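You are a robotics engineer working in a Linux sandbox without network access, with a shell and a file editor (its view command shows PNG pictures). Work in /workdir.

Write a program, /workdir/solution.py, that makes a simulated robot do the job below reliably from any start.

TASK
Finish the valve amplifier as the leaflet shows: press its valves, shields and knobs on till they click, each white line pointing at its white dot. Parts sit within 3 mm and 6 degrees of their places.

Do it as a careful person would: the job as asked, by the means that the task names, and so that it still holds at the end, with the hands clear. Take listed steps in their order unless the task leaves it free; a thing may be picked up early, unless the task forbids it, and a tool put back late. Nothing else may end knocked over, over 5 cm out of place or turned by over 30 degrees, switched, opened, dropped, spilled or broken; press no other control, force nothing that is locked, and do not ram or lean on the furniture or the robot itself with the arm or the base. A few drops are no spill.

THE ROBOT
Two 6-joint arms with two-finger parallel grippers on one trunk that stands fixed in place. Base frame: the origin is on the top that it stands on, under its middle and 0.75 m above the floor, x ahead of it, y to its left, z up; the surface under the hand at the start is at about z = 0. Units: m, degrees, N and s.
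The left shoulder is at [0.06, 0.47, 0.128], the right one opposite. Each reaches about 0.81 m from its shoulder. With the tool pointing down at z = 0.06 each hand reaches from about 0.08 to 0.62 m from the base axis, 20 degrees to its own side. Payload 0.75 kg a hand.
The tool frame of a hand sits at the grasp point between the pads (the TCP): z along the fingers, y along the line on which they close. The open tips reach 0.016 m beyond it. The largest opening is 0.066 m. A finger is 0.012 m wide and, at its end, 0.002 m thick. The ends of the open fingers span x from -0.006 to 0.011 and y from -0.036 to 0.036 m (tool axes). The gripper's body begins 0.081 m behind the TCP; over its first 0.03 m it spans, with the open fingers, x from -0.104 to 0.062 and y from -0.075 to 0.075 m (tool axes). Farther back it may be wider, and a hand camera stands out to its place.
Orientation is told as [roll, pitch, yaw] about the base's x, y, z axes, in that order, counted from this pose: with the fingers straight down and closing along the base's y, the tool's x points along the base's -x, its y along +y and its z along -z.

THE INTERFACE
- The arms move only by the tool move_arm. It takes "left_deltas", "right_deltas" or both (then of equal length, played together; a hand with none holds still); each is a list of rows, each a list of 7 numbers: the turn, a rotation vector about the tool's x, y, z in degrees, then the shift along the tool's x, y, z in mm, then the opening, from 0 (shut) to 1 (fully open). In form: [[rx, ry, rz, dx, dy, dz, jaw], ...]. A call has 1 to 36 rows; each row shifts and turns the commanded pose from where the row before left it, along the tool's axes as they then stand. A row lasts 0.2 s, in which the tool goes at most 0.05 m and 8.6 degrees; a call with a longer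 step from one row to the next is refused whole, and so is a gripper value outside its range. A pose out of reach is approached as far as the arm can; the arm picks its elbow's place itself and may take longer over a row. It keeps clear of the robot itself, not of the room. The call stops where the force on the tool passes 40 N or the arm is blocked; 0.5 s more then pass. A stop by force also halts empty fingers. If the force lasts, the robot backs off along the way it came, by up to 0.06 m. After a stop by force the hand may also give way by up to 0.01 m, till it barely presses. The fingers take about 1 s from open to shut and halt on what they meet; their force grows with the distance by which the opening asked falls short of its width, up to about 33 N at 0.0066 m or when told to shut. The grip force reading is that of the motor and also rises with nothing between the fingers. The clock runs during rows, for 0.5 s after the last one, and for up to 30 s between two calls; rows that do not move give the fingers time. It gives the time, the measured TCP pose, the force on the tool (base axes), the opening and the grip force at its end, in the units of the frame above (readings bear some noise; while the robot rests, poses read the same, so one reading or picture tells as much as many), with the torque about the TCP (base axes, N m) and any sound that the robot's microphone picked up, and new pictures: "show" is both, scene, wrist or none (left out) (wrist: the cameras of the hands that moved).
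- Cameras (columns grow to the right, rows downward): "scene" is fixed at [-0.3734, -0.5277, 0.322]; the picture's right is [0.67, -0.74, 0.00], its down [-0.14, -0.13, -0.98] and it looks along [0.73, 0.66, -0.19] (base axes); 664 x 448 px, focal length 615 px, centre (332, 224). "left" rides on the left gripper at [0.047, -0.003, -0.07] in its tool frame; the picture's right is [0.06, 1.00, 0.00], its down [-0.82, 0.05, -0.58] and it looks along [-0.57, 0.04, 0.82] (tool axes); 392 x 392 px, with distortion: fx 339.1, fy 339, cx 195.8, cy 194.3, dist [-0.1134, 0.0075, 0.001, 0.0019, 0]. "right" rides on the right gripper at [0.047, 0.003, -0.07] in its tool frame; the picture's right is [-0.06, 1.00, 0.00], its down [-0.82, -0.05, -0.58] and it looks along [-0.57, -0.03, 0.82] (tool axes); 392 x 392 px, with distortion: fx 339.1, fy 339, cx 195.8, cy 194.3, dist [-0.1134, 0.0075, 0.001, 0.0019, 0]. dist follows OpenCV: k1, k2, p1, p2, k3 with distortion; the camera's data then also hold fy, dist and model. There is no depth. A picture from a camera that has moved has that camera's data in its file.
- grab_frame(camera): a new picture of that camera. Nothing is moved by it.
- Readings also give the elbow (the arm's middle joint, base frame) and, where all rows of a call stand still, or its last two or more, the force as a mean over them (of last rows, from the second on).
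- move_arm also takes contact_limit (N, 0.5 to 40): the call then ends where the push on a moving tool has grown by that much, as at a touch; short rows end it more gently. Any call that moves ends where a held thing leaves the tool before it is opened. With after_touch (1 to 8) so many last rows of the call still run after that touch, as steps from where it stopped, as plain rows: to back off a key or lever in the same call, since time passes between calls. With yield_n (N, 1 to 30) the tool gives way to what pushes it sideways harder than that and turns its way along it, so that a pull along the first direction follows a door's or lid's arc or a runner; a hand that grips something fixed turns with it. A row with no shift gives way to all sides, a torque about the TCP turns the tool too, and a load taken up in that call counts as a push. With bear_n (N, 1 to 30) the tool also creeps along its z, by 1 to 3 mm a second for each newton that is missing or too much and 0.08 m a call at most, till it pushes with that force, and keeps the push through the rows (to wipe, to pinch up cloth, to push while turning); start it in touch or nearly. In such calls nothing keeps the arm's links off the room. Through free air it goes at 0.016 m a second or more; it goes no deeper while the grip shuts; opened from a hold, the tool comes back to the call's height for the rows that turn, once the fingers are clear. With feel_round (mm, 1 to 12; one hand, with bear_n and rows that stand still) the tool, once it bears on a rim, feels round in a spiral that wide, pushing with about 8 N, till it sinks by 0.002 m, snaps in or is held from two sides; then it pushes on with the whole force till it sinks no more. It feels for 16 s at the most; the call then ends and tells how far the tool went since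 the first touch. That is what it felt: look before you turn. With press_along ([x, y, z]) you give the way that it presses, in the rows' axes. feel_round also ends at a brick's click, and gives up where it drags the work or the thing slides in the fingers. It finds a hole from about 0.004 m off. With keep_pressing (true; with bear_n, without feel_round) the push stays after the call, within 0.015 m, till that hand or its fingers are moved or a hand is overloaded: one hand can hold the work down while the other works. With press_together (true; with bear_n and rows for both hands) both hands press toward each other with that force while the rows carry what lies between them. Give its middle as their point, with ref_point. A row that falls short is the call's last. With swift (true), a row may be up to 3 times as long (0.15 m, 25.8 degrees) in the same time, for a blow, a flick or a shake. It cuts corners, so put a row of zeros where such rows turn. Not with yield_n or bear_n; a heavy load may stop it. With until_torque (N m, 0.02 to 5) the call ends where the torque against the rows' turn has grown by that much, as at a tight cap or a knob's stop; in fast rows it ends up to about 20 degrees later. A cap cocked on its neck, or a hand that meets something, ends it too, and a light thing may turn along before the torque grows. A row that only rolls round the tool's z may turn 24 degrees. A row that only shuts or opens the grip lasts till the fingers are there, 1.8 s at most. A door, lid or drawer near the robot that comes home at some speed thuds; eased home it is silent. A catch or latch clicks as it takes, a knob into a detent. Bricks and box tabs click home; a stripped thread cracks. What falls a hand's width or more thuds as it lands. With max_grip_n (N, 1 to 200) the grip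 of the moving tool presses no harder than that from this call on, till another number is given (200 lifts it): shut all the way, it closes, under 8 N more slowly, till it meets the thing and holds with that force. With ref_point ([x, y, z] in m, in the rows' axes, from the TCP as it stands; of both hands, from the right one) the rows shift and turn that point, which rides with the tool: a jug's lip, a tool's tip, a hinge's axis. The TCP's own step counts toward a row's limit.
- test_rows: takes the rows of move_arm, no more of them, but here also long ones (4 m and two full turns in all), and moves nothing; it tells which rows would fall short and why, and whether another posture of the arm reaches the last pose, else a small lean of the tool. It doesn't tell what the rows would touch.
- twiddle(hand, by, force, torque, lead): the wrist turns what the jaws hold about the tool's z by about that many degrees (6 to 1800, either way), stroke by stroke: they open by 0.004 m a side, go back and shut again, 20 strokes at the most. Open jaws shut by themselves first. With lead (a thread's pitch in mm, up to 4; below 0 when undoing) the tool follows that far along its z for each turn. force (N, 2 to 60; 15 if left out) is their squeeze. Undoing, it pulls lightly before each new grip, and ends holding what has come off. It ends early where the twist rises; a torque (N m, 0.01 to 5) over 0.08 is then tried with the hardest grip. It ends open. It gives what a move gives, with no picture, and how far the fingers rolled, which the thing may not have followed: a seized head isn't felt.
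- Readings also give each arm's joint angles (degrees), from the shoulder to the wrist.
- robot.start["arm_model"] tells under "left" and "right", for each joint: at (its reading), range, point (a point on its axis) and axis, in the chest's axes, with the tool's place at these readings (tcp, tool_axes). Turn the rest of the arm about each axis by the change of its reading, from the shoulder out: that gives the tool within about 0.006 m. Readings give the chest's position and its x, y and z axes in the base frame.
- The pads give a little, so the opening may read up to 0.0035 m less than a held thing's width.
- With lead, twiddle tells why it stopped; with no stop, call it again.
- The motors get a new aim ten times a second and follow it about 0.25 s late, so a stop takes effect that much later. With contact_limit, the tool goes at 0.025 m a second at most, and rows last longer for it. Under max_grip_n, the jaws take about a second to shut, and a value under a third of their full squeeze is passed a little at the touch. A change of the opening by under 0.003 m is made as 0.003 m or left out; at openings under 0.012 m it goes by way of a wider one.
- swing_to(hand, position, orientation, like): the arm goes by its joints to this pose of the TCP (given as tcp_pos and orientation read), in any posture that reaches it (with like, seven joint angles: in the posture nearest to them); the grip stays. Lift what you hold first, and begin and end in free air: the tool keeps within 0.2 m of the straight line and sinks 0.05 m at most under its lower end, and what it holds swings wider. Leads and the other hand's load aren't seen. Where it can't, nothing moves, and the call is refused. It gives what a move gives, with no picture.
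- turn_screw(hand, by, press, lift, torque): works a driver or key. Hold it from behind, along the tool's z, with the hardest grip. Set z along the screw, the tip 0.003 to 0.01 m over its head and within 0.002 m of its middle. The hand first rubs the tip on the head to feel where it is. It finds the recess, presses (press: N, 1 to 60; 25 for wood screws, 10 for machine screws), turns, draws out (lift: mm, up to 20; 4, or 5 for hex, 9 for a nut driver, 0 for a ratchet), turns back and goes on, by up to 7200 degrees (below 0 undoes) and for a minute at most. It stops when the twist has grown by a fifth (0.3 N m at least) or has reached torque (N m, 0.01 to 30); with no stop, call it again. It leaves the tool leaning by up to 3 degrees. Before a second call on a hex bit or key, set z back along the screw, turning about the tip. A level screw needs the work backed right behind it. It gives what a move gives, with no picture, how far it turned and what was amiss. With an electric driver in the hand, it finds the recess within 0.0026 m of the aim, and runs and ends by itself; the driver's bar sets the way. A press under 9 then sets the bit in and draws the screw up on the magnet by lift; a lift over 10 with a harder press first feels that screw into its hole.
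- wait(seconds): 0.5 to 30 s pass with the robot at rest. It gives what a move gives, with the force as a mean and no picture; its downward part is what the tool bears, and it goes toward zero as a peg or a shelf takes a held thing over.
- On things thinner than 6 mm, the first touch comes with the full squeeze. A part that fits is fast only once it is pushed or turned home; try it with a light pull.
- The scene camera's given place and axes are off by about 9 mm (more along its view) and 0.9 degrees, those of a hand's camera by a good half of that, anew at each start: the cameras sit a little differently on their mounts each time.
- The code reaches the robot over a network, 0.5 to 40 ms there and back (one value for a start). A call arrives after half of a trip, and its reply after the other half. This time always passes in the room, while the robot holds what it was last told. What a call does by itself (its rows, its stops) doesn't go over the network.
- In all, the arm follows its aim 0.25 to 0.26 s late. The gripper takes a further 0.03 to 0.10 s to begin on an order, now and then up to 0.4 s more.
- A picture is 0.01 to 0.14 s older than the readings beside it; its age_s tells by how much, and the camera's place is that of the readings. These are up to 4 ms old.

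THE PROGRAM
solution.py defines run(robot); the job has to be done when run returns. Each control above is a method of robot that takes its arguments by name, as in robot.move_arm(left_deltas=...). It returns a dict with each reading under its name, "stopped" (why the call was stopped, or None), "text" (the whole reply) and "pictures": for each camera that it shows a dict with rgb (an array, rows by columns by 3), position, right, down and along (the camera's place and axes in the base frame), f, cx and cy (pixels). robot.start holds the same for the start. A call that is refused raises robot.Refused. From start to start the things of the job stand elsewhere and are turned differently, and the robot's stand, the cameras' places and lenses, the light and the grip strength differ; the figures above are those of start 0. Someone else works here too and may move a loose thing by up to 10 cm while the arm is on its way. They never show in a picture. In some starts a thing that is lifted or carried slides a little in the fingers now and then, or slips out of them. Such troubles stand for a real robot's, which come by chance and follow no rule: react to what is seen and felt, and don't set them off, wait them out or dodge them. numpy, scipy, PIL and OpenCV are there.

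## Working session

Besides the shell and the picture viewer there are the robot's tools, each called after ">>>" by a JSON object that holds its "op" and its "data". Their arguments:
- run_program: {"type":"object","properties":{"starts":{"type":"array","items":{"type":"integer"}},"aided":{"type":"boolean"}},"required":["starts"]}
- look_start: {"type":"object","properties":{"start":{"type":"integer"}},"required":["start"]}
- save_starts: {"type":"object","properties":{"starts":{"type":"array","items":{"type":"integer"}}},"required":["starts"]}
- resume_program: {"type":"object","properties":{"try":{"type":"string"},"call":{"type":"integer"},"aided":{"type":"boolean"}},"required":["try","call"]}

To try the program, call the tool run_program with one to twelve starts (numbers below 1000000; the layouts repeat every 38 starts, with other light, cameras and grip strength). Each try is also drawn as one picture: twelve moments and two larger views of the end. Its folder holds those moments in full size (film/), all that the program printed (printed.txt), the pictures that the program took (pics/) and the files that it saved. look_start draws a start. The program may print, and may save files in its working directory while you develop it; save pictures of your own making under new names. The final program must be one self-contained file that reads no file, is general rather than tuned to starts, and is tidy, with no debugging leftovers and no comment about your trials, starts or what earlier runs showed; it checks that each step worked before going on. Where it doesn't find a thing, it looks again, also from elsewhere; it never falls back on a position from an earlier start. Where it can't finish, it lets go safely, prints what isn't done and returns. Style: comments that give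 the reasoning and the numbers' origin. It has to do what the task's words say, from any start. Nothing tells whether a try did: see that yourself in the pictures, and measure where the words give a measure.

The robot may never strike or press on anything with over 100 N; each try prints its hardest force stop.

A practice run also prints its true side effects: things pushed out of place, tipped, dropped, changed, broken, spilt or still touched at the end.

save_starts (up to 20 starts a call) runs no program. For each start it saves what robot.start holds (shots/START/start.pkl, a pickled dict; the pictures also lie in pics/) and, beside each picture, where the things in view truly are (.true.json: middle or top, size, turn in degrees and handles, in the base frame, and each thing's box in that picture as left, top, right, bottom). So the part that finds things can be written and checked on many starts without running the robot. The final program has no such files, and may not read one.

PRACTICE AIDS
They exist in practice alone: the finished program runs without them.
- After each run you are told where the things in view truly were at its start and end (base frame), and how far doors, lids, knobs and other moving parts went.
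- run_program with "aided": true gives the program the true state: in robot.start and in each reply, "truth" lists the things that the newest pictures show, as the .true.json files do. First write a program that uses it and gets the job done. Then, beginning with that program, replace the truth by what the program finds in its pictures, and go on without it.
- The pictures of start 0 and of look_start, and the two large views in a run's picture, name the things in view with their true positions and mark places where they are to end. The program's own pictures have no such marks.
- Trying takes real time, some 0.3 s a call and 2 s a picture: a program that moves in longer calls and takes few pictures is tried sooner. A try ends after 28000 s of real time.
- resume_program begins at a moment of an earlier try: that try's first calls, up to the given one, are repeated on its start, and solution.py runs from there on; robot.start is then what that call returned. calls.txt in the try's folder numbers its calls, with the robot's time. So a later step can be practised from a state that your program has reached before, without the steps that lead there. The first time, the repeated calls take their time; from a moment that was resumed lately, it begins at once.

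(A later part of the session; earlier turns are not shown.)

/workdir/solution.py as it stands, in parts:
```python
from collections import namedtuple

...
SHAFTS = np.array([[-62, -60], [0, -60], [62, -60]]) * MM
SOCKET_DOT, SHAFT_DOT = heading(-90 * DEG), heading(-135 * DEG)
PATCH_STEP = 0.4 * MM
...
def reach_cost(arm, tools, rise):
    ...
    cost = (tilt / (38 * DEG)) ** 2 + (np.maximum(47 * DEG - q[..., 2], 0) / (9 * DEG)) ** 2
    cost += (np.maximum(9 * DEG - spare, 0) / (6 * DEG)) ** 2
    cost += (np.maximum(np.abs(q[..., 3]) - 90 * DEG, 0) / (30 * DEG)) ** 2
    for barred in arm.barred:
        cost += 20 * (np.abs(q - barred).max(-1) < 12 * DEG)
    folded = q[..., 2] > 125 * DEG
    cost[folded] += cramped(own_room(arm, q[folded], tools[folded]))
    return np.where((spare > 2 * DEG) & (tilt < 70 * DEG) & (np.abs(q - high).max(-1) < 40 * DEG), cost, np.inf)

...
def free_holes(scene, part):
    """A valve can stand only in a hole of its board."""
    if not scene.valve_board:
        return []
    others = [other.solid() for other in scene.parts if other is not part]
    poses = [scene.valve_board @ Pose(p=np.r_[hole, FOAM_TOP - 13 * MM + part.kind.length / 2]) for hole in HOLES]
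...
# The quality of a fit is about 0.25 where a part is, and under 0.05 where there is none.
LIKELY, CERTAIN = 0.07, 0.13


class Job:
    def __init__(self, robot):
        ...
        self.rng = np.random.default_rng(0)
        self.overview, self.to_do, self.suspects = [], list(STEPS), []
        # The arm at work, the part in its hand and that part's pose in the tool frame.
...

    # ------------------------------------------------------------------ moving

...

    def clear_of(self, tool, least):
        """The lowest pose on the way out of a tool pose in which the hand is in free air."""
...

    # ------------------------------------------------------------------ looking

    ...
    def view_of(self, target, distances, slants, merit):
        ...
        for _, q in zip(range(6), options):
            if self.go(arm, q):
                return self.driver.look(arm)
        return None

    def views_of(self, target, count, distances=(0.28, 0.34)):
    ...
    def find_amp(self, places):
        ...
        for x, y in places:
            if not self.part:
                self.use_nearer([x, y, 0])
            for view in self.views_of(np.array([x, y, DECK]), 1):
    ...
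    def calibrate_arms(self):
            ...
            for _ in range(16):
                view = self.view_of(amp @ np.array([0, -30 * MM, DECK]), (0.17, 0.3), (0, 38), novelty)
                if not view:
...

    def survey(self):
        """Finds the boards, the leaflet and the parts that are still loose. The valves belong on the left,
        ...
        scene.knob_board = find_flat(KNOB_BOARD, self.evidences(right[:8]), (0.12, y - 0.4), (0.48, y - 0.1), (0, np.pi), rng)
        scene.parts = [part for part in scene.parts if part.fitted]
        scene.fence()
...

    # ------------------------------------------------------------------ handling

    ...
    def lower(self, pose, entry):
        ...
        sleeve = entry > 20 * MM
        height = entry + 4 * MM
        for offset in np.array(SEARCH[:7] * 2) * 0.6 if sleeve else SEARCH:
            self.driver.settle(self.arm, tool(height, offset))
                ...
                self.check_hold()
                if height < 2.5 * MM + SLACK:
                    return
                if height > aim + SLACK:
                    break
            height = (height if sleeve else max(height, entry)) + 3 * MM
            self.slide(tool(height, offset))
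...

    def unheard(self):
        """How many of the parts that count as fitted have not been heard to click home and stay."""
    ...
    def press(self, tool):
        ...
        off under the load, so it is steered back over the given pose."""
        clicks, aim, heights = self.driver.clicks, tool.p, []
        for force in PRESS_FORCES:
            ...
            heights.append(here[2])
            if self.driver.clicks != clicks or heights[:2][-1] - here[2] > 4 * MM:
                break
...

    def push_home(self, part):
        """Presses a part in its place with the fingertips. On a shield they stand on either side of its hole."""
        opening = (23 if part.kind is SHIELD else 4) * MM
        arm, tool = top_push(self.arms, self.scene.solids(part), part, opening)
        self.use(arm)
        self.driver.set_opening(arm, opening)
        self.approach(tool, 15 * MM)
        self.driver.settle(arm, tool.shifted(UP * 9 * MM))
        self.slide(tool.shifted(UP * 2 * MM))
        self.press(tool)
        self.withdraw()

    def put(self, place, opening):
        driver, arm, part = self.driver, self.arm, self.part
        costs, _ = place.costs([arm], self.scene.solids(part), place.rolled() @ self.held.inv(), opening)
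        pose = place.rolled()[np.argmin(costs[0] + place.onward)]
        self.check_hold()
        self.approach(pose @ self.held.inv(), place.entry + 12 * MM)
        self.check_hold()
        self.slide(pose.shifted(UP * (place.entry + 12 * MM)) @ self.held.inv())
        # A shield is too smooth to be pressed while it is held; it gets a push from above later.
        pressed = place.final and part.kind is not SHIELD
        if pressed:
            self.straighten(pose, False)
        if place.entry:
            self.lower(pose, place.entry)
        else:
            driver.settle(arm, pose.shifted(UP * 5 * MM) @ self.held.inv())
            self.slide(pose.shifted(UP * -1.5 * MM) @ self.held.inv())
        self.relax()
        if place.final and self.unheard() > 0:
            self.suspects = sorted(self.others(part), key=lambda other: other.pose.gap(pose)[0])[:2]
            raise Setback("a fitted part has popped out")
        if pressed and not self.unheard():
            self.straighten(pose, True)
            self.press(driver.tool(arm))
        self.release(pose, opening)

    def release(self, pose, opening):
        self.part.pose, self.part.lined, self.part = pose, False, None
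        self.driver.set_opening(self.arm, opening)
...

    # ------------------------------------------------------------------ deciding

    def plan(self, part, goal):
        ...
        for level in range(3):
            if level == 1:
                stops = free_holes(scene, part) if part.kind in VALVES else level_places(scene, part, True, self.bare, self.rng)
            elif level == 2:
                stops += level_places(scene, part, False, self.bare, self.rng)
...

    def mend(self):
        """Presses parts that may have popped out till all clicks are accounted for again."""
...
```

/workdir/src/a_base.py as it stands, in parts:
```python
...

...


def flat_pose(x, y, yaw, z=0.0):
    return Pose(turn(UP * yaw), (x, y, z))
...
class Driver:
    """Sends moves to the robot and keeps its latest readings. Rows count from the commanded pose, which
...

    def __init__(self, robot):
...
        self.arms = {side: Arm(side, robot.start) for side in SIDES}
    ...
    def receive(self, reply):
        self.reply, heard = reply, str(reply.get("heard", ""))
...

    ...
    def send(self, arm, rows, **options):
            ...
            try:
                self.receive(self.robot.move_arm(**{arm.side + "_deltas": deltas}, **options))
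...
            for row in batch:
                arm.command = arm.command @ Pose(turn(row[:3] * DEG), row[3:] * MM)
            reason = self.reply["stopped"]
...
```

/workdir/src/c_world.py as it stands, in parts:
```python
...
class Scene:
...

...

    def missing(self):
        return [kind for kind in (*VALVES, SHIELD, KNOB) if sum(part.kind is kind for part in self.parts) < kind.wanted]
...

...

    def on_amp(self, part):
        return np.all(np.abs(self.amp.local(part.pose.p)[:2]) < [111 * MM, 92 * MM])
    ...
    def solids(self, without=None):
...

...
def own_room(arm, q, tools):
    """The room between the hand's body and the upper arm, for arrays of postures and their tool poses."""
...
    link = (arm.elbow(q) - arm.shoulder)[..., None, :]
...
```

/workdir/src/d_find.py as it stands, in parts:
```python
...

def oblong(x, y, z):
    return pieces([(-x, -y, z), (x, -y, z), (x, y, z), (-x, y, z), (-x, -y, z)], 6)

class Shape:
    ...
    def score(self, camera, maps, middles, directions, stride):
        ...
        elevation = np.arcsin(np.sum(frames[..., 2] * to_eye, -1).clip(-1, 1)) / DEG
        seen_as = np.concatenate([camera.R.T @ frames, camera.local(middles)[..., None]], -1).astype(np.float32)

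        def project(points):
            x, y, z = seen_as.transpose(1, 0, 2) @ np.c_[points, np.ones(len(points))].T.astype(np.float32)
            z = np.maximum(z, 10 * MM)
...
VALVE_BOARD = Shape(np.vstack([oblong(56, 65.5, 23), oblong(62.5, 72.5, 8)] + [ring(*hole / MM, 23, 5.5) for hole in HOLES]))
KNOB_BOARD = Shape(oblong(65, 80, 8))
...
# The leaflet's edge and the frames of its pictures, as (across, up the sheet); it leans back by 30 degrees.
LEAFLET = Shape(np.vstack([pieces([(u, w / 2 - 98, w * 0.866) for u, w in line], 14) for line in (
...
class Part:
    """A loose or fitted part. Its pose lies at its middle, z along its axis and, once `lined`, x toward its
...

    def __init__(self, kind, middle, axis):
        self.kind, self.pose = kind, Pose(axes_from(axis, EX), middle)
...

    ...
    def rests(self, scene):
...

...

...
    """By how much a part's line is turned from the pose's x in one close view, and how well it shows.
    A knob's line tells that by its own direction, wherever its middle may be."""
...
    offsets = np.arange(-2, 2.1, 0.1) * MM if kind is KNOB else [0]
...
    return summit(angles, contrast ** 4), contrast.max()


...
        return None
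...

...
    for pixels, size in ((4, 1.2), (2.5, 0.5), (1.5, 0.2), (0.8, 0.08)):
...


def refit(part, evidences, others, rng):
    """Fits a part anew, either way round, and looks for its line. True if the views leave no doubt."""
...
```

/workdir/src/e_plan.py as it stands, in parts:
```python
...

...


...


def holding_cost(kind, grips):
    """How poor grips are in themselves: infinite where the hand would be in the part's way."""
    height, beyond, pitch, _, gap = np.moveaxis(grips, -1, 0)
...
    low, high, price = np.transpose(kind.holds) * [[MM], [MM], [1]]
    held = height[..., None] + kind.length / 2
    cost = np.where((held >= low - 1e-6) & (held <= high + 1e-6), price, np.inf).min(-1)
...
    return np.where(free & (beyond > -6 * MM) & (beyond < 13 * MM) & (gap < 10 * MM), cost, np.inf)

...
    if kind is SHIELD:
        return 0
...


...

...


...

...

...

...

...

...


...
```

View /workdir/v/a.png

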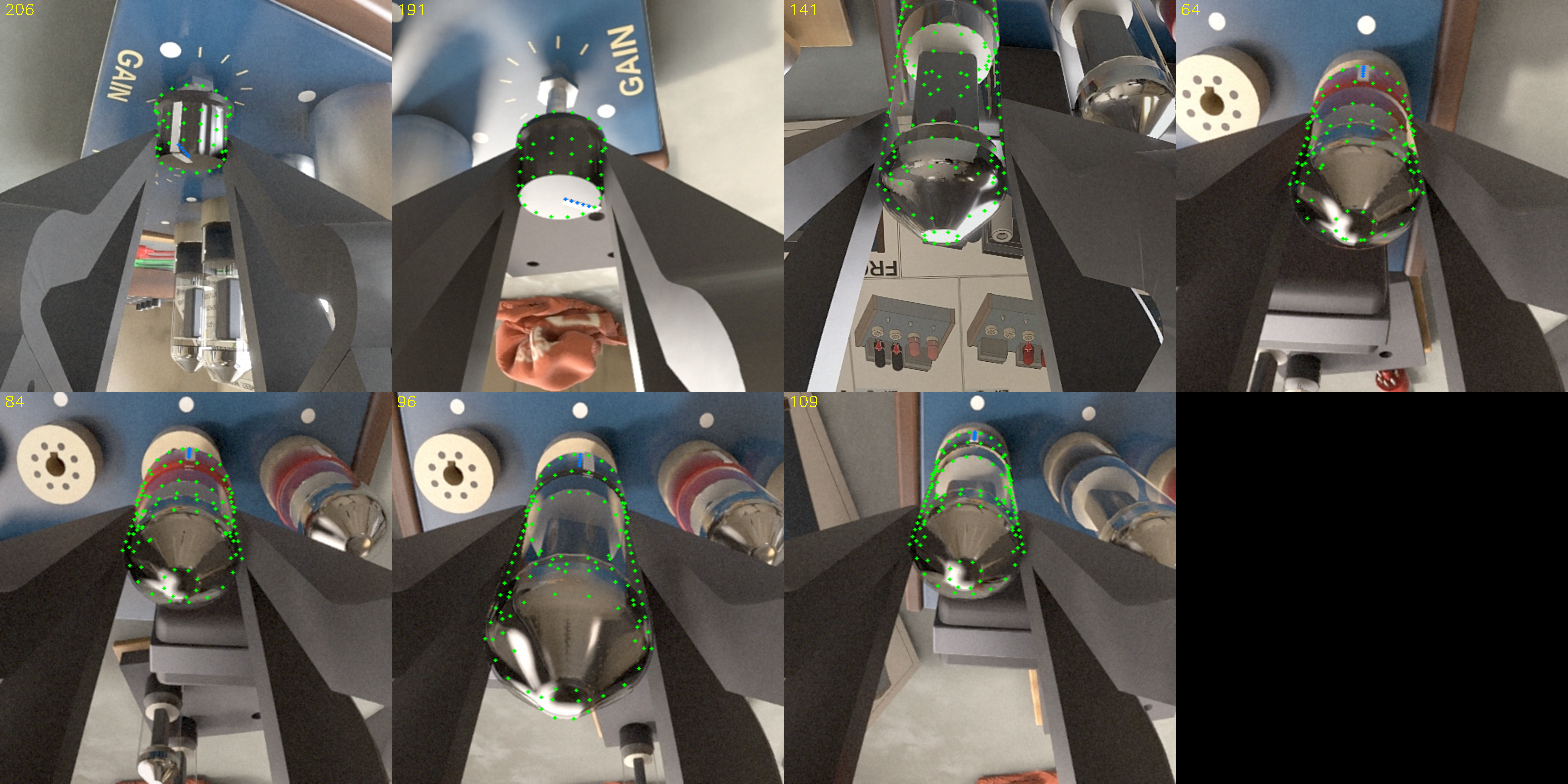

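```bash
cd /workdir; export OMP_NUM_THREADS=1 OPENBLAS_NUM_THREADS=1; rm -rf src_033; cp -r src src_033; cp x_dev.py src_033/x_dev.txt
cat > /tmp/e1.py <<'EOF'
import sys; sys.path.insert(0,'/workdir')
from ed import *
# ---- a
sub('a','''    the robot doesn't report, so that is tracked here. `clicks` is the number of parts that have been heard
    to snap home, less those that have popped out again."""''','''    the robot doesn't report, so that is tracked here. It also counts how often a part has been heard to
    snap home and to pop out again."""''')
sub('a','self.robot, self.reply, self.clicks = robot, robot.start, 0','self.robot, self.reply, self.snaps, self.pops = robot, robot.start, 0, 0')
sub('a','''        self.clicks += heard.count("snap") - heard.count("pop")''','''        self.snaps += heard.count("snap")
        self.pops += heard.count("pop")''')
sub('a','''            self.receive(self.robot.move_arm(**{arm.side + "_deltas": deltas}, **options))
''','''            try:
                self.receive(self.robot.move_arm(**{arm.side + "_deltas": deltas}, **options))
            except self.robot.Refused as refusal:
                raise Stopped(str(refusal)) from refusal
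''')
# ---- c
sub('c','''    def missing(self):''','''    def posts(self):
        """The amplifier's sockets and shafts."""
        places = [(xy, 15.5) for xy in SOCKETS] + [(xy, 3) for xy in SHAFTS] if self.amp else []
        return [Stack(self.amp @ flat_pose(*xy, 0), [(50, 64.5, radius)]) for xy, radius in places]

    def missing(self):''')
sub('c','''    def on_amp(self, part):''','''    def fitted(self):
        return [part for part in self.parts if part.fitted]

    def on_amp(self, part):''')
sub('c','''        return self.robot + self.clutter + self.boxes() + [part.solid() for part in self.parts if part is not without]''',
'''        parts = [part.solid() for part in self.parts if part is not without]
        return self.robot + self.clutter + self.boxes() + self.posts() + parts''')
# ---- d
sub('d','''def oblong(x, y, z):
    return pieces([(-x, -y, z), (x, -y, z), (x, y, z), (-x, y, z), (-x, -y, z)], 6)''','''def oblong(x, y, z):
    return pieces([(-x, -y, z), (x, -y, z), (x, y, z), (-x, y, z), (-x, -y, z)], 6)''')
sub('d','''KNOB_BOARD = Shape(oblong(65, 80, 8))
''','''KNOB_BOARD = Shape(oblong(65, 80, 8))
# The amplifier's deck, its wooden cheeks and the tops of its transformers.
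AMPLIFIER = Shape(np.vstack([oblong(100, 90, 50.7), oblong(111, 92, 52)] + [oblong(33, 20, 102) + (x, 63, 0) for x in (-52, 52)]))
''')
sub('d','''    white line. `quality` tells how well the pictures bear that out."""''','''    white line. `quality` tells how well the pictures bear that out; `fitted` is the step that it has fulfilled."""''')
sub('d','self.lined, self.fitted, self.quality = False, False, 0.0','self.lined, self.fitted, self.quality = False, None, 0.0')
sub('d','''        """Whether it touches something without being inside it. A spigot may be in a hole."""
        gaps = room(scene.solids(self), self.pose @ self.kind.skin, 10 * MM)
        return gaps.min() < 4 * MM and gaps[np.hypot(*self.kind.skin[:, :2].T) > 5 * MM].min() > -5 * MM''',
'''        """Whether it touches something without being inside it. A spigot may be in a hole, a knob on a shaft."""
        points = np.vstack([self.kind.skin, -UP * self.kind.length / 2])
        gaps = room(scene.solids(self), self.pose @ points, 10 * MM)
        return gaps.min() < 4 * MM and gaps[np.hypot(*points[:, :2].T) > 5 * MM].min() > -5 * MM''')
cut('d','def line_turn(','def refit(','''def line_turn(kind, pose, evidence, others=()):
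    """By how much a part's line is turned from the pose's x in one close view, and how well it shows.
    A knob's line tells that by its own direction, wherever its middle may be."""
    angles = np.arange(-32, 32.1, 0.5) * DEG
    offsets = np.arange(-2, 2.1, 0.1) * MM if kind is KNOB else [0]
    contrast = np.max([line_contrast(kind, pose, evidence, angles, offset, others)[0] for offset in offsets], 0)
    return summit(angles, contrast ** 4), contrast.max()


def slide_between(kind, held, before, after, rng):
    """How a part has slid between the pads from one picture to another, in the tool frame; None if it hasn't.
    The camera rides with the part, so the part's edges stay on the same pixels unless it slides."""
    strong = (before.depth[::2, ::2, 0] > 0) & (np.linalg.norm(unpacked(before.edges[::2, ::2]), axis=-1) > 0.35)
    rays = (square(FLAT_SIZE, 1 / FLAT_FOCAL) + UP)[::2, ::2][strong]
    # Each edge is taken to lie where its ray has gone 4 mm into the part, or else as deep as it goes.
    points = before.view.arm.mount() @ (rays[:, None] * np.arange(40, 190, 3)[:, None] * MM)
    gaps = np.maximum(Stack(held, kind.body).distance(points), -4 * MM)
    own = np.flatnonzero(gaps.min(1) < 0.7 * MM)
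    if len(own) < 50:
        return None
    own = own[::len(own) // 900 + 1]
    points, edges = points[own, gaps[own].argmin(1)], unpacked(before.edges[::2, ::2][strong][own])

    # One picture hardly tells depth, so slides downward, as that was then or is now, count as the likeliest.
    ways = np.array([5 * before.view.tool.R[2], 5 * after.view.tool.R[2], 1.2 * EX, 1.2 * UP]) * [MM, 0, MM]
    axis = held.R[:, 2]
    pinch = held.p + axis * np.clip((UP * 9 * MM - held.p) @ axis, -kind.length / 2, kind.length / 2)
    best = np.zeros((1, 5))
    for pixels, size in ((4, 1.2), (2.5, 0.5), (1.5, 0.2), (0.8, 0.08)):
        tried = np.vstack([np.zeros(5), best, rng.choice(best, 1500) + rng.normal(0, size, (1500, 5))])
        R = turns(EY, tried[:, 4] * 8 * DEG)
        slides = Pose(R, pinch - R @ pinch + tried[:, :4] @ ways)
        found = after.at(after.widened(pixels, (), False)[0], placed(after.view.tool @ slides, points))
        match = np.mean(np.sum(found[..., :2] * edges, -1) * (found[..., 2] > 0), 1)
        order = np.argsort(0.02 * np.linalg.norm(tried, axis=1) - match)
        best = tried[order[:30]]
    # A part that is where it was matches by 0.2 to 0.4.
    return slides[order[0]] if match[order[0]] > max(1.3 * match[0], 0.13) else None


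''')
sub('a','''def flat_pose(''','''def placed(poses, points):
    """A list of points placed by each of an array of poses."""
    return points @ np.swapaxes(poses.R, -1, -2) + poses.p[..., None, :]


def flat_pose(''')
sub('c','points = HAND_BALLS[:, :3] @ np.swapaxes(tools.R, -1, -2) + (tools.p - arm.shoulder)[..., None, :]','points = placed(tools, HAND_BALLS[:, :3]) - arm.shoulder')
sub('d','''        placed = np.concatenate(''','''        seen_as = np.concatenate(''')
sub('d','placed.transpose(1, 0, 2)','seen_as.transpose(1, 0, 2)')
# ---- e
cut('e','def grip_opening(','def holding_cost(','''def grip_spans(kind, grips):
    """The fingers' openings when shut and when open."""
    return grip_width(kind, grips)[..., None] + grips[..., 4:] * [0, 2]


def finger_points(tools, openings):
    return placed(tools, fingers(0) + openings[..., None, None] * (fingers(1) - fingers(0)))


''')
sub('e','''    points, radii = hand_points(grip_poses(grips), grip_width(kind, grips))
    free = (Stack(Pose(), kind.body).distance(points) - radii * 1.15).min(-1) > -1.8 * MM
''','''    tools, body = grip_poses(grips), Stack(Pose(), kind.body)
    free = body.distance(finger_points(tools, grip_width(kind, grips))).min(-1) > -1.8 * MM
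    free &= (body.distance(placed(tools, HAND_BALLS[:, :3])) - HAND_BALLS[:, 3]).min(-1) > 1 * MM
''')
sub('e','''    # Near the tips the pads are narrow, and a part that lies across them is held by little.
    cost = cost + np.sin(pitch) ** 2 * (np.maximum(beyond - 4 * MM, 0) / (5 * MM)) ** 2 + cramped(gap)''',
'''    # Near the tips the pads are narrow, so a part is held by little there, above all if it lies across them.
    cost = cost + (0.15 + np.sin(pitch) ** 2) * (np.maximum(beyond - 4 * MM, 0) / (5 * MM)) ** 2 + cramped(gap)''')
sub('e','''def cramped(''','''def unseen_cost(kind, grips, mount):
    """For fitting, the hand's camera has to show the white line: within its field, not at too flat an angle
    and, on a valve, from in front, where an error of the valve's place doesn't look like a turn."""
    if kind is SHIELD:
        return 0
    cameras = grip_poses(grips) @ mount
    sight = unit(cameras.p - kind.line.mean(0))
    outside = np.maximum(np.arccos(-np.sum(sight * cameras.R[..., 2], -1)) - 24 * DEG, 0) / (2.5 * DEG)
    flat = np.maximum(0.25 - sight @ kind.line_faces, 0) / 0.07
    aside = wrapped(grips[..., 3] - np.pi) / (40 * DEG) * (kind in VALVES)
    return np.minimum(outside ** 2 + flat ** 2 + aside ** 2, 8)


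def cramped(''')
cut('e','def hand_room(','class Place','''def hand_room(solids, tools, spans):
    """The room that the hand has in a list of poses and a little way out of them, with its fingers at either
    end of their span."""
    least = np.inf
    for poses in (tools, tools.shifted(way_out(tools) * 22 * MM)):
        least = np.minimum(least, (room(solids, placed(poses, HAND_BALLS[:, :3]), 40 * MM) - HAND_BALLS[:, 3]).min(-1))
        for openings in np.transpose(spans):
            least = np.minimum(least, room(solids, finger_points(poses, openings), 5 * MM).min(-1))
    return least


''')
sub('e','def costs(self, arms, solids, tools, openings):','def costs(self, arms, solids, tools, spans):')
sub('e','np.broadcast_to(openings, usable.shape)[usable])','np.broadcast_to(spans, (*usable.shape, 2))[usable])')
sub('e','tools, openings = grip_poses(grips), grip_opening(kind, grips)','tools, spans = grip_poses(grips), grip_spans(kind, grips)')
sub('e','place.pose @ tools, openings)[0]','place.pose @ tools, spans)[0]')
cut('e','    def unseen(grips, place):','    places = [goal] + stops','''    def unseen(grips, place):
        return unseen_cost(kind, grips, arms[0].mount()) if place.final else 0

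''')
sub('e','held, opened = grip_poses(tried), grip_opening(kind, tried)','held, spread = grip_poses(tried), grip_spans(kind, tried)')
sub('e','part.pose @ held, opened)','part.pose @ held, spread)')
sub('e','[roll] @ held, opened)','[roll] @ held, spread)')
cut('e','def top_push(','def goal_place(','''def best_grip(arms, solids, part, grips, spans, own_costs=0):
    """The arm and the one of some grips that best suit a part which is to stay where it is."""
    costs = Place(part.pose, final=True).costs(arms, solids, part.pose @ grip_poses(grips), spans)[0] + own_costs
    if costs.min() > 40:
        raise Setback(f"the hand can't get at a {part.kind.name}")
    side, *index = np.unravel_index(costs.argmin(), costs.shape)
    return arms[side], grips[tuple(index)]


''')
EOF
python3 /tmp/e1.py; grep -n "def fingers" -A4 src/c_world.py
```

```text
135:def fingers(opening):
136-    one = FINGER_SKIN + EY * opening / 2
137-    return np.vstack([one, one * [1, -1, 1]])
138-
139-
```

```bash
cd /workdir; export OMP_NUM_THREADS=1 OPENBLAS_NUM_THREADS=1
cat > /tmp/e2.py <<'EOF'
import sys; sys.path.insert(0,'/workdir')
from ed import *
sub('a','from collections import namedtuple','from collections import Counter, namedtuple')
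sub('b','SOCKET_DOT, SHAFT_DOT =','AMID_MARKS = np.array([0, -30 * MM, DECK])\nSOCKET_DOT, SHAFT_DOT =')
sub('e','''    cost += (np.maximum(9 * DEG - spare, 0) / (6 * DEG)) ** 2
''','''    cost += (np.maximum(9 * DEG - spare, 0) / (6 * DEG)) ** 2
    # Plans stay short of the hard limits, since a part never sits in the hand quite as planned.
    cost += (np.maximum(4 * DEG - spare, 0) / (0.7 * DEG)) ** 2 + (np.maximum(tilt - 67 * DEG, 0) / (2 * DEG)) ** 2
''')
sub('e','(spare > 2 * DEG) & (tilt < 70 * DEG)','(spare > 0.5 * DEG) & (tilt < 76 * DEG)')
sub('f','''LIKELY, CERTAIN = 0.07, 0.13
''','''LIKELY, CERTAIN = 0.07, 0.13
# A white line has a contrast of 0.5 to 1.2; a highlight, or a line in glare, has under 0.4.
LEGIBLE = 0.42
''')
cut('f','        self.overview, self.to_do, self.suspects','    # ------------------------------------------------------------------ moving','''        self.overview, self.worked_at, self.excused = [], np.zeros(3), 0
        # The arm at work, the part in its hand, that part's pose in the tool frame and a picture of it there.
        self.arm, self.part, self.held, self.sight = self.arms[0], None, None, None

''')
cut('f','    def clear_of(','    # ------------------------------------------------------------------ looking','''    def clear_of(self, tool, least, balls):
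        """The lowest pose on the way out of a tool pose in which the hand is in free air."""
        solids, best = self.obstacles(self.arm), (-np.inf, tool)
        for rise in least + np.arange(0, 90, 10) * MM:
            pose = tool.shifted(way_out(tool) * rise)
            q = self.arm.reach(pose)
            if q is None:
                break
            best = max(best, (min(arm_room(solids, self.arm, q, balls), 14 * MM), pose), key=lambda option: option[0])
        return best[1]

    def approach(self, tool, least):
        above = self.clear_of(tool, least, self.balls(self.arm))
        if above is tool or not self.go(self.arm, self.arm.solve(above)):
            raise Setback("there is no way there")

    def reach_for(self, arm, tool, opening):
        self.use(arm)
        self.driver.set_opening(arm, opening)
        self.approach(tool, 25 * MM)

    def withdraw(self, least=20 * MM):
        """An empty hand rises till its fingers could also shut."""
        balls = np.vstack([self.balls(self.arm)] + [hand_balls(0)] * (self.part is None))
        self.slide(self.clear_of(self.driver.tool(self.arm), least, balls))

''')
sub('f','''            if self.go(arm, q):
                return self.driver.look(arm)''','''            if self.go(arm, q):
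                if arm.opening < FULL_OPENING:
                    self.driver.set_opening(arm, FULL_OPENING)
                return self.driver.look(arm)''')
sub('f','''            if not self.part:
                self.use_nearer([x, y, 0])''','''            self.use_nearer([x, y, 0])''')
sub('f','amp @ np.array([0, -30 * MM, DECK])','amp @ AMID_MARKS')
sub('f','''    def survey(self):''','''    def sight_amp(self, near, count):
        """The amplifier's pose as the mean of some views; None if they don't show it near the given pose."""
        tracked = [track_amp(view, near, 3 * MM) for view in self.views_of(near @ AMID_MARKS, count, (0.22, 0.3))]
        steps = [np.r_[UP * wrapped(yaw_of(amp) - yaw_of(near)), (amp @ (UP * DECK) - near.p)[:2], 0]
                 for amp, marks, _ in tracked if len(marks) >= 10]
        return near.nudged(np.mean(steps, 0)) if steps else None

    def follow_amp(self):
        """The amplifier is light and may have been shifted, along with what is fitted on it."""
        old = self.scene.amp
        amp = self.sight_amp(old, 1)
        self.note("amp", amp and amp.gap(old))
        if amp and np.dot(amp.gap(old), (1, 0.08)) < 2 * MM:
            return
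        if not amp:
            evidences = [Evidence(view, []) for view in self.views_of(old @ AMID_MARKS, 4)]
            amp = find_flat(AMPLIFIER, evidences, old.p[:2] - 0.11, old.p[:2] + 0.11, yaw_of(old) + np.array([-0.7, 0.7]), self.rng)
        amp = amp and self.sight_amp(amp, 4)
        if not amp:
            raise Setback("the amplifier is not to be seen")
        self.scene.amp = amp
        for part in self.scene.fitted():
            part.pose = goal_place(amp, *part.fitted).pose

    def follow_board(self):
        """Each valve that goes into the foam or out of it drags the board by a few millimetres."""
        old = self.scene.valve_board
        self.use_nearer(old.p)
        views = self.views_of(old @ (UP * FOAM_TOP), 4, (0.22, 0.27))
        self.scene.valve_board = None
        board = find_flat(VALVE_BOARD, self.evidences(views), old.p[:2] - 30 * MM, old.p[:2] + 30 * MM,
                          yaw_of(old) + np.array([-0.3, 0.3]), self.rng)
        self.scene.valve_board = board or old
        if not board:
            raise Missing("the valves' board is not where it was")

    def survey(self):''')
sub('f','scene.parts = [part for part in scene.parts if part.fitted]','scene.parts = scene.fitted()')
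cut('f','    # ------------------------------------------------------------------ handling','    def lower(','''    def line_miss(self, knob):
        """By how much a knob's line is turned from where it should be. Views in which glare hides it hardly count."""
        others, found = self.others(knob), [(0, 0.3)]
        for evidence in self.evidences(self.views_of(knob.pose.p, 3, (0.15, 0.19))):
            found.append(line_turn(KNOB, aligned(KNOB, knob.pose, evidence, 1.5 * MM, others)[0], evidence, others))
        self.note("knob", found)
        angles, contrasts = np.transpose(found)
        return np.average(angles, weights=contrasts ** 6)

    # ------------------------------------------------------------------ handling

    def grasp(self, part, grip):
        """Lowers the open fingers round a part and shuts them."""
        driver, arm, tool = self.driver, self.arm, part.pose @ grip_poses(grip)
        height = (driver.tool(arm).p - tool.p) @ way_out(tool)
        driver.settle(arm, tool.shifted(way_out(tool) * height), 1 * MM, 2)
        for height in (20 * MM, 10 * MM, 2 * MM):
            if self.sink(tool.shifted(way_out(tool) * height)) > SLACK:
                raise Setback(f"the fingers met something beside a {part.kind.name}")
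        driver.settle(arm, tool, 0.8 * MM, 3)
        driver.set_opening(arm, 0)
        width, opening = grip_spans(part.kind, grip)
        # The pads give, so the opening reads up to 3.5 mm less than the part's width.
        if abs(driver.width(arm) + 1.5 * MM - width) > 4 * MM:
            driver.set_opening(arm, opening)
            raise Setback(f"the fingers missed a {part.kind.name}")
        # They also draw the part into their middle.
        held = driver.tool(arm).inv() @ part.pose
        self.part, self.held = part, Pose(axes_from(held.R[:, 2] * [1, 0, 1], held.R[:, 0]), held.p * [1, 0, 1])
        self.sight = Evidence(driver.look(arm), [])

    def take(self, arm, part, grip):
        """Picks a part up, after a last look to see that it is still there."""
        kind, pose = part.kind, part.pose
        self.reach_for(arm, pose @ grip_poses(grip), grip_spans(kind, grip)[1])
        quality = aligned(kind, pose, *self.evidences([self.driver.look(arm)]), 1.5 * MM, self.others(part))[1]
        self.note("pre", quality)
        if quality < LIKELY:
            if not self.examine(part):
                raise Missing(f"a {kind.name} is not where it was")
            if part.pose.gap(pose)[0] > 2 * MM:
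                raise Setback(f"a {kind.name} has been moved")
            part.pose = pose
            self.reach_for(arm, pose @ grip_poses(grip), grip_spans(kind, grip)[1])
        self.grasp(part, grip)
        self.withdraw(25 * MM)

    def check_hold(self):
        if self.part and self.driver.width(self.arm) < 2 * MM:
            name, self.part = self.part.kind.name, None
            raise Missing(f"a {name} has slipped out")

    def watch(self, with_line):
        """Looks at the part in the hand and follows it if it has slid or, as its white line tells, rolled.
        True if that comes to more than 1.5 mm or 3 degrees."""
        kind, before = self.part.kind, self.held
        evidence = Evidence(self.driver.look(self.arm), [])
        self.check_hold()
        slide = slide_between(kind, self.held, self.sight, evidence, self.rng)
        if slide:
            self.held, self.sight = slide @ self.held, evidence
            self.note("slid", before)
        if with_line:
            angle, contrast = line_turn(kind, evidence.view.tool @ self.held, evidence)
            self.note("line", evidence.view, angle, contrast)
            if contrast > LEGIBLE:
                self.held = self.held @ Pose(turn(UP * angle))
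        return np.dot(self.held.gap(before), (1, 0.03)) > 1.5 * MM

    def aim(self, place, spans, least):
        """The held part's pose at a place, with the roll that suits the hand best."""
        costs, clearance = place.costs([self.arm], self.scene.solids(self.part), place.rolled() @ self.held.inv(), spans)
        roll = np.argmin(costs[0] + place.onward)
        if clearance[roll] < least:
            raise Setback(f"a {self.part.kind.name} has slid so that the hand has no room")
        return place.rolled()[roll]

    def straighten(self, goal, spans, least):
        """Turns a part that has entered its place till its white line points at the dot."""
        for _ in range(4):
            self.watch(True)
            at = self.driver.tool(self.arm) @ self.held
            miss = wrapped(yaw_of(self.aim(goal, spans, least)) - yaw_of(at))
            if abs(miss) < 1.2 * DEG:
                return
            self.slide(at.nudged(np.r_[UP * miss, 0, 0, 0]) @ self.held.inv())

''')
sub('f','''        height = entry + 4 * MM
''','''        height, snaps = entry + 4 * MM, self.driver.snaps
''')
sub('f','''                if height < 2.5 * MM + SLACK:
                    return
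                if height > aim + SLACK:
                    break
''','''                # A rim stops a part 9 mm or more above its seat; below that it is in, and only sticks.
                if height < (7.5 * MM if aim == 2 * MM else 5.5 * MM) or self.driver.snaps > snaps:
                    return
                if height > aim + SLACK:
                    break
''')
cut('f','    def unheard(','    def press(','')
sub('f','clicks, aim, heights = self.driver.clicks, tool.p, []','snaps, aim, heights = self.driver.snaps, tool.p, []')
sub('f','if self.driver.clicks != clicks or','if self.driver.snaps > snaps or')
cut('f','    def push_home(','    # ------------------------------------------------------------------ deciding','''    def push_home(self, part):
        """Presses a part in its place with the fingertips; on a shield they stand on either side of its hole.
        Gives how much higher than expected its top has turned out to be."""
        opening = (23 if part.kind is SHIELD else 4) * MM
        grips = np.array([(part.kind.length / 2, FINGER[-1, 0], pitch * DEG, roll, 0)
                          for pitch in (0, -12, 12, -24, 24) for roll in ROLLS])
        arm, grip = best_grip(self.arms, self.scene.solids(part), part, grips, opening)
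        tool = part.pose @ grip_poses(grip)
        self.reach_for(arm, tool, opening)
        self.driver.settle(arm, tool.shifted(UP * 9 * MM))
        self.slide(tool.shifted(UP * 2 * MM))
        self.press(tool)
        height = self.driver.tool(arm).p[2] - tool.p[2]
        self.withdraw()
        return height

    def put(self, place, spans, least):
        """Puts the held part down, or fits it. `least` is the room that the hand has to have there."""
        driver, arm = self.driver, self.arm
        snaps, pops = driver.snaps, driver.pops
        # A shield is too smooth to be pressed while it is held; it gets a push from above later.
        pressed = place.final and self.part.kind is not SHIELD
        for _ in range(3):
            self.check_hold()
            pose = self.aim(place, spans, least)
            self.approach(pose @ self.held.inv(), place.entry + 12 * MM)
            if not self.watch(pressed):
                break
        self.slide(pose.shifted(UP * (place.entry + 12 * MM)) @ self.held.inv())
        if place.entry:
            self.lower(pose, place.entry)
        else:
            driver.settle(arm, pose.shifted(UP * 5 * MM) @ self.held.inv())
            self.slide(pose.shifted(UP * -1.5 * MM) @ self.held.inv())
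        self.relax()
        if driver.pops > pops:
            raise Setback("a fitted part has popped out")
        # A valve can't be turned once it has clicked, so its line is set first.
        if pressed and driver.snaps == snaps:
            self.straighten(place, spans, least)
        if pressed and driver.snaps == snaps:
            self.press(driver.tool(arm))
        self.release(pose, spans[1])

    def release(self, pose, opening):
        self.part.pose, self.part.lined, self.part = pose, False, None
        self.driver.set_opening(self.arm, opening)
        self.withdraw()

    def put_back(self):
        """After a setback, the part in the hand goes back to where it was taken from. Failing that, it is let
        down where it is. One that has clicked stays, since pulling on it would lift the amplifier."""
        part, spans = self.part, self.driver.width(self.arm) + np.array([1, 9]) * MM
        if part.fitted:
            self.relax()
            self.release(part.pose, spans[1])
            return
        plugged = part.upright() and (part.kind in VALVES or part.pose.p[2] > DECK)
        try:
            self.withdraw(25 * MM)
            self.put(Place(part.pose, plugged * goal_place(self.scene.amp, part.kind, 0).entry), spans, -6 * MM)
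        except Setback:
            self.check_hold()
        while self.part:
            tool = self.driver.tool(self.arm)
            if (tool @ self.held @ part.kind.skin)[:, 2].min() < 0 or self.sink(tool.shifted(UP * -8 * MM)) > SLACK:
                self.relax()
                self.release(self.driver.tool(self.arm) @ self.held, spans[1])

    def set_knob(self, knob):
        """A knob has some 10 degrees of play on its shaft, so its line is checked from above and set right."""
        goal = goal_place(self.scene.amp, *knob.fitted)
        for _ in range(3):
            knob.pose = goal.pose
            miss = self.line_miss(knob)
            knob.lined = abs(miss) < 2.5 * DEG
            if knob.lined:
                return
            grips, holding = grip_grid(KNOB)
            arm, grip = best_grip(self.arms, self.scene.solids(knob), knob, grips, grip_spans(KNOB, grips), holding)
            knob.pose = goal.pose @ Pose(turn(UP * miss))
            self.reach_for(arm, knob.pose @ grip_poses(grip), grip_spans(KNOB, grip)[1])
            self.grasp(knob, grip)
            self.slide((self.driver.tool(arm) @ self.held).nudged(np.r_[-UP * miss, 0, 0, 0]) @ self.held.inv())
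            self.relax()
            self.release(goal.pose, grip_spans(KNOB, grip)[1])
        print("Not certain: a knob's line may be off its dot.")
        knob.lined = True

''')
sub('f','''            if level == 1:
                stops = free_holes(scene, part) if part.kind in VALVES else level_places(scene, part, True, self.bare, self.rng)
''','''            if level == 1 and part.kind not in VALVES:
                stops = level_places(scene, part, True, self.bare, self.rng)
            elif level == 1 and scene.valve_board:
                self.follow_board()
                stops = free_holes(scene, part)
''')
sub('e','''    if not scene.valve_board:
        return []
''','')
cut('f','    def mend(',None,'''    def advance(self, step):
        """Makes one move toward a step: the one that fits its part, or one that puts it down handier."""
        driver, kind, goal = self.driver, step[0], goal_place(self.scene.amp, *step)
        plan = self.choose(kind, goal)
        if plan.room < -4 * MM:
            raise Setback(f"the hand can't get at a {kind.name}")
        part, final = plan.part, plan.place.final
        self.take(plan.arm, part, plan.grip)
        snaps, self.worked_at = driver.snaps, plan.place.pose.p
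        try:
            self.put(plan.place, grip_spans(kind, plan.grip), min(plan.room - 2 * MM, 1 * MM))
            if final and driver.snaps == snaps:
                height = self.push_home(part)
                if abs(height) > 3 * MM and driver.snaps == snaps:
                    part.pose = part.pose.shifted(UP * height)
                    raise Setback(f"a {kind.name} doesn't go home")
                part.fitted = step
        finally:
            if final and driver.snaps > snaps:
                part.fitted, part.pose = step, goal.pose

    def unheard(self):
        """How many of the parts that count as fitted have not been heard to click home and stay."""
        return len(self.scene.fitted()) - (self.driver.snaps - self.driver.pops) - self.excused

    def mend(self):
        """Presses the parts near the last place of work till all clicks are accounted for."""
        for part in sorted(self.scene.fitted(), key=lambda part: np.linalg.norm(part.pose.p - self.worked_at))[:5]:
            if self.unheard() > 0:
                self.push_home(part)
        if self.unheard() > 0:
            print("Not certain: a part is in its place, but was not heard to click.")
        self.excused += self.unheard()

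    def take_stock(self):
        """Brings the scene up to date and makes sure of what has been fitted."""
        if self.scene.amp:
            self.follow_amp()
        else:
            self.calibrate_arms()
        if not self.overview:
            self.survey()
        self.mend()
        for part in self.scene.fitted():
            if part.kind is KNOB and not part.lined:
                self.set_knob(part)

    def recover(self):
        """Empties the hand and brings it into free air."""
        self.check_hold()
        if self.part:
            self.put_back()
        else:
            self.withdraw()
        for part in self.scene.parts:
            part.lined = False

    def to_do(self):
        return [step for step in STEPS if step not in [part.fitted for part in self.scene.parts]]

    def note(self, *things):  # DEV
        pass  # DEV

    def work(self):
        """Makes moves till all is fitted. After a setback it recovers, and surveys anew if something is missing."""
        moves, shaken = Counter(), False
        for arm in self.arms:
            self.go(arm, PARKED)
        while moves[len(self.to_do())] < MOVES_FOR_A_STEP:
            moves[len(self.to_do())] += 1
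            try:
                if shaken:
                    self.recover()
                    shaken = False
                self.take_stock()
                if not self.to_do():
                    break
                self.advance(self.to_do()[0])
            except Setback as setback:
                print(f"Setback: {setback}.")
                self.note("SETBACK", setback)
                shaken = True
                if isinstance(setback, Missing):
                    self.overview = []

    def finish(self):
        """Leaves the hands empty and clear, and tells what isn't done."""
        for _ in range(3):
            try:
                self.recover()
                if self.go(self.arm, PARKED):
                    break
            except Setback as setback:
                print(f"Setback: {setback}.")
        for kind, index in self.to_do():
            print(f"Not done: the {kind.name} in place {index + 1}, counted from the GAIN side.")


def run(robot):
    job = Job(robot)
    try:
        job.work()
    finally:
        job.finish()
''')
# ---- dev
X='/workdir/x_dev.py'
cut(X,'    def push_home(','    def dump(','''    def push_home(s,part):
        s.acc=[];h=np.nan
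        try: h=super().push_home(part);return h
        finally: s.tag='pushed';s.driver.look(s.arm);s.P('   push',part.kind.name,s.arm.side,' '.join(s.acc),'h%.1f'%(h/MM),s.cmp(part.kind,part.pose));s.acc=[]
    def grasp(s,*a):
        s.tag='closed';super().grasp(*a);s.acc.append('[closed w%.1f %s]'%(s.sight.view.width/MM,s.cmp(s.part.kind,s.sight.view.tool@s.held)))
    def take(s,*a):
        s.tag='pre';s.acc=[]
        try: super().take(*a)
        finally: s.P('  ',' '.join(s.acc))
    def watch(s,line):
        s.tag='line' if line else 'hover';r=super().watch(line)
        if not line: s.acc.append('[hover %s]'%s.cmp(s.part.kind,s.driver.tool(s.arm)@s.held,False))
        return r
    def follow_amp(s):
        s.tag='amp';a=s.scene.amp;super().follow_amp()
        if a is not s.scene.amp: s.P('AMP SHIFT',np.array(a.gap(s.scene.amp))/[MM,DEG])
    def follow_board(s):
        s.tag='board';a=s.scene.valve_board;super().follow_board();b=s.scene.valve_board;t=[t for t in s.truth if t['name']=='valve board']
        s.P('board',(b.p-a.p)[:2]/MM,'e',(b.p-s.G@np.array(t[0]['centre']))[:2]/MM if t and s.G else '')
    def line_miss(s,k):
        s.tag='knob';s.acc=[];m=super().line_miss(k);s.P('knob miss %.1f'%(m/DEG),*s.acc,s.cmp(KNOB,k.pose));s.acc=[];return m
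    def release(s,*a):
        if s.tag!='pressed': s.acc.append(s.hl('down'))
        super().release(*a)
    def put(s,place,*a):
        part=s.part;s.acc=[];s.tag='put';n=s.driver.snaps
        try: super().put(place,*a)
        finally: s.P('  ',' '.join(s.acc));s.acc=[]
        s.tag='after';s.driver.look(s.arm);s.P('  put',s.cmp(part.kind,part.pose,place.final),'CLICKED' if s.driver.snaps>n else '')
    def note(s,w,*a):
        if w=='plan':
            p=a[0];g=p.grip
            s.P('plan',p.part.kind.name,'NONE' if g is None else '%s c%.1f r%.1f h%.0f b%.0f p%.0f roll%.0f g%.1f > %s %s'%(p.arm.side,p.cost,p.room/MM,(g[0]+p.part.kind.length/2)/MM,g[1]/MM,g[2]/DEG,g[3]/DEG,g[4]/MM,'GOAL' if p.place.final else 'UP' if p.place.pose.R[2,2]>.9 else 'LIE',(p.place.pose.p/MM).round()),'cpu %.0f'%(time.process_time()-s.t0))
        elif w=='pre': s.acc.append('pre%.2f'%a[0])
        elif w=='low': s.acc.append('%.0f:%.1f'%(a[0]/MM,a[1]/MM))
        elif w=='press': s.acc.append('F%d:%.0f'%(a[0],s.load(s.arm)[2]))
        elif w=='line': s.acc.append('[L%.1f c%.2f %s]'%(a[1]/DEG,a[2],s.cmp(s.part.kind,a[0].tool@s.held)))
        elif w=='slid': s.acc.append('SLID%s,%.0f'%(((s.held.p-a[0].p)/MM).round(1),s.held.gap(a[0])[1]/DEG))
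        elif w=='knob': s.acc+=['%.1f/%.2f'%(x/DEG,c) for x,c in a[0][1:]]
        elif w=='amp': s.P('amp',np.array(a[0])/[MM,DEG] if a[0] else 'UNSEEN')
        else:
            s.P(w,*a);s.nset+=1
            if s.nset>7 or s.driver.reply['clock']>5500: raise RuntimeError('too many setbacks')
''')
sub(X,"    j.dump();print('END fitted',sum(p.fitted for p in j.scene.parts)","    j.finish();j.P('END',len(j.to_do()));j.dump();print('END fitted',len(j.scene.fitted())")
EOF
python3 /tmp/e2.py && sh mk.sh; python3 -m pyflakes solution.py 2>/dev/null | head; grep -n "grip_opening\|hand_points\|top_push\|\.clicks\|suspects" solution.py
cat t5.py | head -40; cat dat.py
```

```text
import sys,resource
exec(open('dat.py').read())
rng=np.random.default_rng(0);out={}
for s in list(FILES)[int(sys.argv[1])::2]:
    arms,amp,V,P,T=data(s);sc=Scene(arms.values());sc.amp=amp;t0=time.process_time();V=[v for v in V if v.tag=='survey'];y=amp.p[1];N={t['name']:t for t in T};o=[]
    ev=lambda V:[Evidence(v,sc.boxes()) for v in V];L,R=([v for v in V if v.arm.side==x] for x in SIDES)
    sc.leaflet=find_flat(LEAFLET,ev(L[4:8]+R[4:8]),(.48,y-.22),(.68,y+.22),(-2,-1.15),rng)
    sc.valve_board=find_flat(VALVE_BOARD,ev(L[:8]),(.12,y+.1),(.48,y+.4),(0,np.pi),rng)
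    sc.knob_board=find_flat(KNOB_BOARD,ev(R[:8]),(.12,y-.4),(.48,y-.1),(0,np.pi),rng);t1=time.process_time()
    for p,n in((sc.leaflet,'amplifier leaflet'),(sc.valve_board,'valve board'),(sc.knob_board,'knob board')): o.append('%.0f'%(np.linalg.norm((p.p-N[n]['c'])[:2])/MM) if p else 'NONE')
    sc.clutter=[]
    find_parts((SHORT,TALL),ev(L),sc,(.08,y+.05,0),(.54,y+.45,.008),rng)
    find_parts((SHIELD,KNOB),ev(R),sc,(.08,y-.42,0),(.54,y-.05,.008),rng)
    for p in sc.parts:
        t=min([t for t in P if SH[t['name']] is p.kind],key=lambda t:np.linalg.norm(t['c']-p.pose.p));d=np.linalg.norm(t['c']-p.pose.p)/MM;tl=np.arccos(p.pose.R[2,2])/DEG
        o.append('%s%s%.2f'%(p.kind.name[:2],'' if d<4 and abs(tl-t['tilt'])<8 else '!!(%.0f,%.0f,%d)'%(d,tl,t['tilt']),p.quality))
    print(s,'%.0f+%.0fs'%(t1-t0,time.process_time()-t1),[k.name for k in sc.missing()] or '',' '.join(o),flush=True)
exec(open('side.py').read())
FILES={int(f.split('start')[1].split('/')[0]):f for f in sorted(glob.glob('runs/02[23]_start*/data.pkl'))}
def data(s):
    D=pickle.load(open(FILES[s],'rb'));arms=aload(D['arms']);amp=Pose(*D['amp']);V=[]
    if '022_' in FILES[s] or '023_' in FILES[s]:
        for a in arms.values(): a.errors=a.errors+np.eye(17)[8]*0.0007
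    for v in D['V']:
        w=vload(arms,v);w.tag=v['tag'];V.append(w)
    t=[t for t in D['truth'] if t['name']=='valve amplifier'][0]
    G=amp@flat_pose(*t['centre'][:2],t['yaw']*DEG).inv()
    for t in D['truth']+D['P']: t['c']=G@np.array(t['centre']) if 'centre' in t else None
    return arms,amp,V,D['P'],D['truth']
def crop(v,p,half=0.06,n=240):
    z=unit(p-v.camera.p);R=axes_from(z,v.camera.R[:,0]);g=p+square(n,2*half/n)@R.T
    return np.clip(cv2.remap(v.rgb,v.project(g).astype(np.float32),None,cv2.INTER_CUBIC),0,255).astype(np.uint8)
SH={'short valve':SHORT,'tall valve':TALL,'valve shield':SHIELD,'pointer knob':KNOB}
def overlay(v,sh,p,a,half,n=240):
    im=crop(v,p,half,n);R=axes_from(unit(p-v.camera.p),v.camera.R[:,0]);eye=unit(v.camera.p-p);F=sh.frames(a[None],eye[None])[0]
    k=int(round(np.arcsin(np.clip(F[:,2]@eye,-1,1))/(5*DEG)))+18;L=sh.lines@F.T+p;Q=(L-v.camera.p)@R;uv=Q[...,:2]/Q[...,2:]*np.linalg.norm(p-v.camera.p)/(2*half/n)+(n-1)/2
    for w,l in zip(sh.weights[k],uv):
        if w: cv2.circle(im,tuple((l.mean(0)*16).astype(int)),14,(0,255,0),-1,cv2.LINE_AA,4)
    return im
def mosaic(E,grid):
    A=np.array([np.where(e.shows(grid)[...,None],np.exp(sample(e.picture,e.pixels(grid)))-LOGC,np.nan) for e in E if e.shows(grid[::8,::8]).any()])
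    import warnings;warnings.simplefilter('ignore');return np.clip(np.nan_to_num(np.nanmedian(A,0)),0,255).astype(np.uint8)
def scene(s,arms,amp):
    sc=Scene(arms.values());sc.amp=amp;F={**pickle.load(open('flat0.pkl','rb')),**pickle.load(open('flat1.pkl','rb'))}
    sc.valve_board,sc.knob_board,sc.leaflet=(Pose(*F[s,n]) for n in('valve board','knob board','amplifier leaflet'));sc.clutter=[];return sc
def evcrop(e,p,half=0.06,n=200):
    R=axes_from(unit(p-e.camera.p),e.camera.R[:,0]);g=p+square(n,2*half/n)@R.T;m=sample(e.edges,e.pixels(g))
    hsv=np.dstack([(np.arctan2(m[...,1],m[...,0])/DEG%360)/2,np.full((n,n),200),np.clip(np.hypot(m[...,0],m[...,1])*220,0,255)]).astype(np.uint8)
    t=(sample(e.cues,e.pixels(g))[...,:3]*255).astype(np.uint8)
    return [crop(e.view,p,half,n),cv2.cvtColor(hsv,cv2.COLOR_HSV2RGB),t]
```

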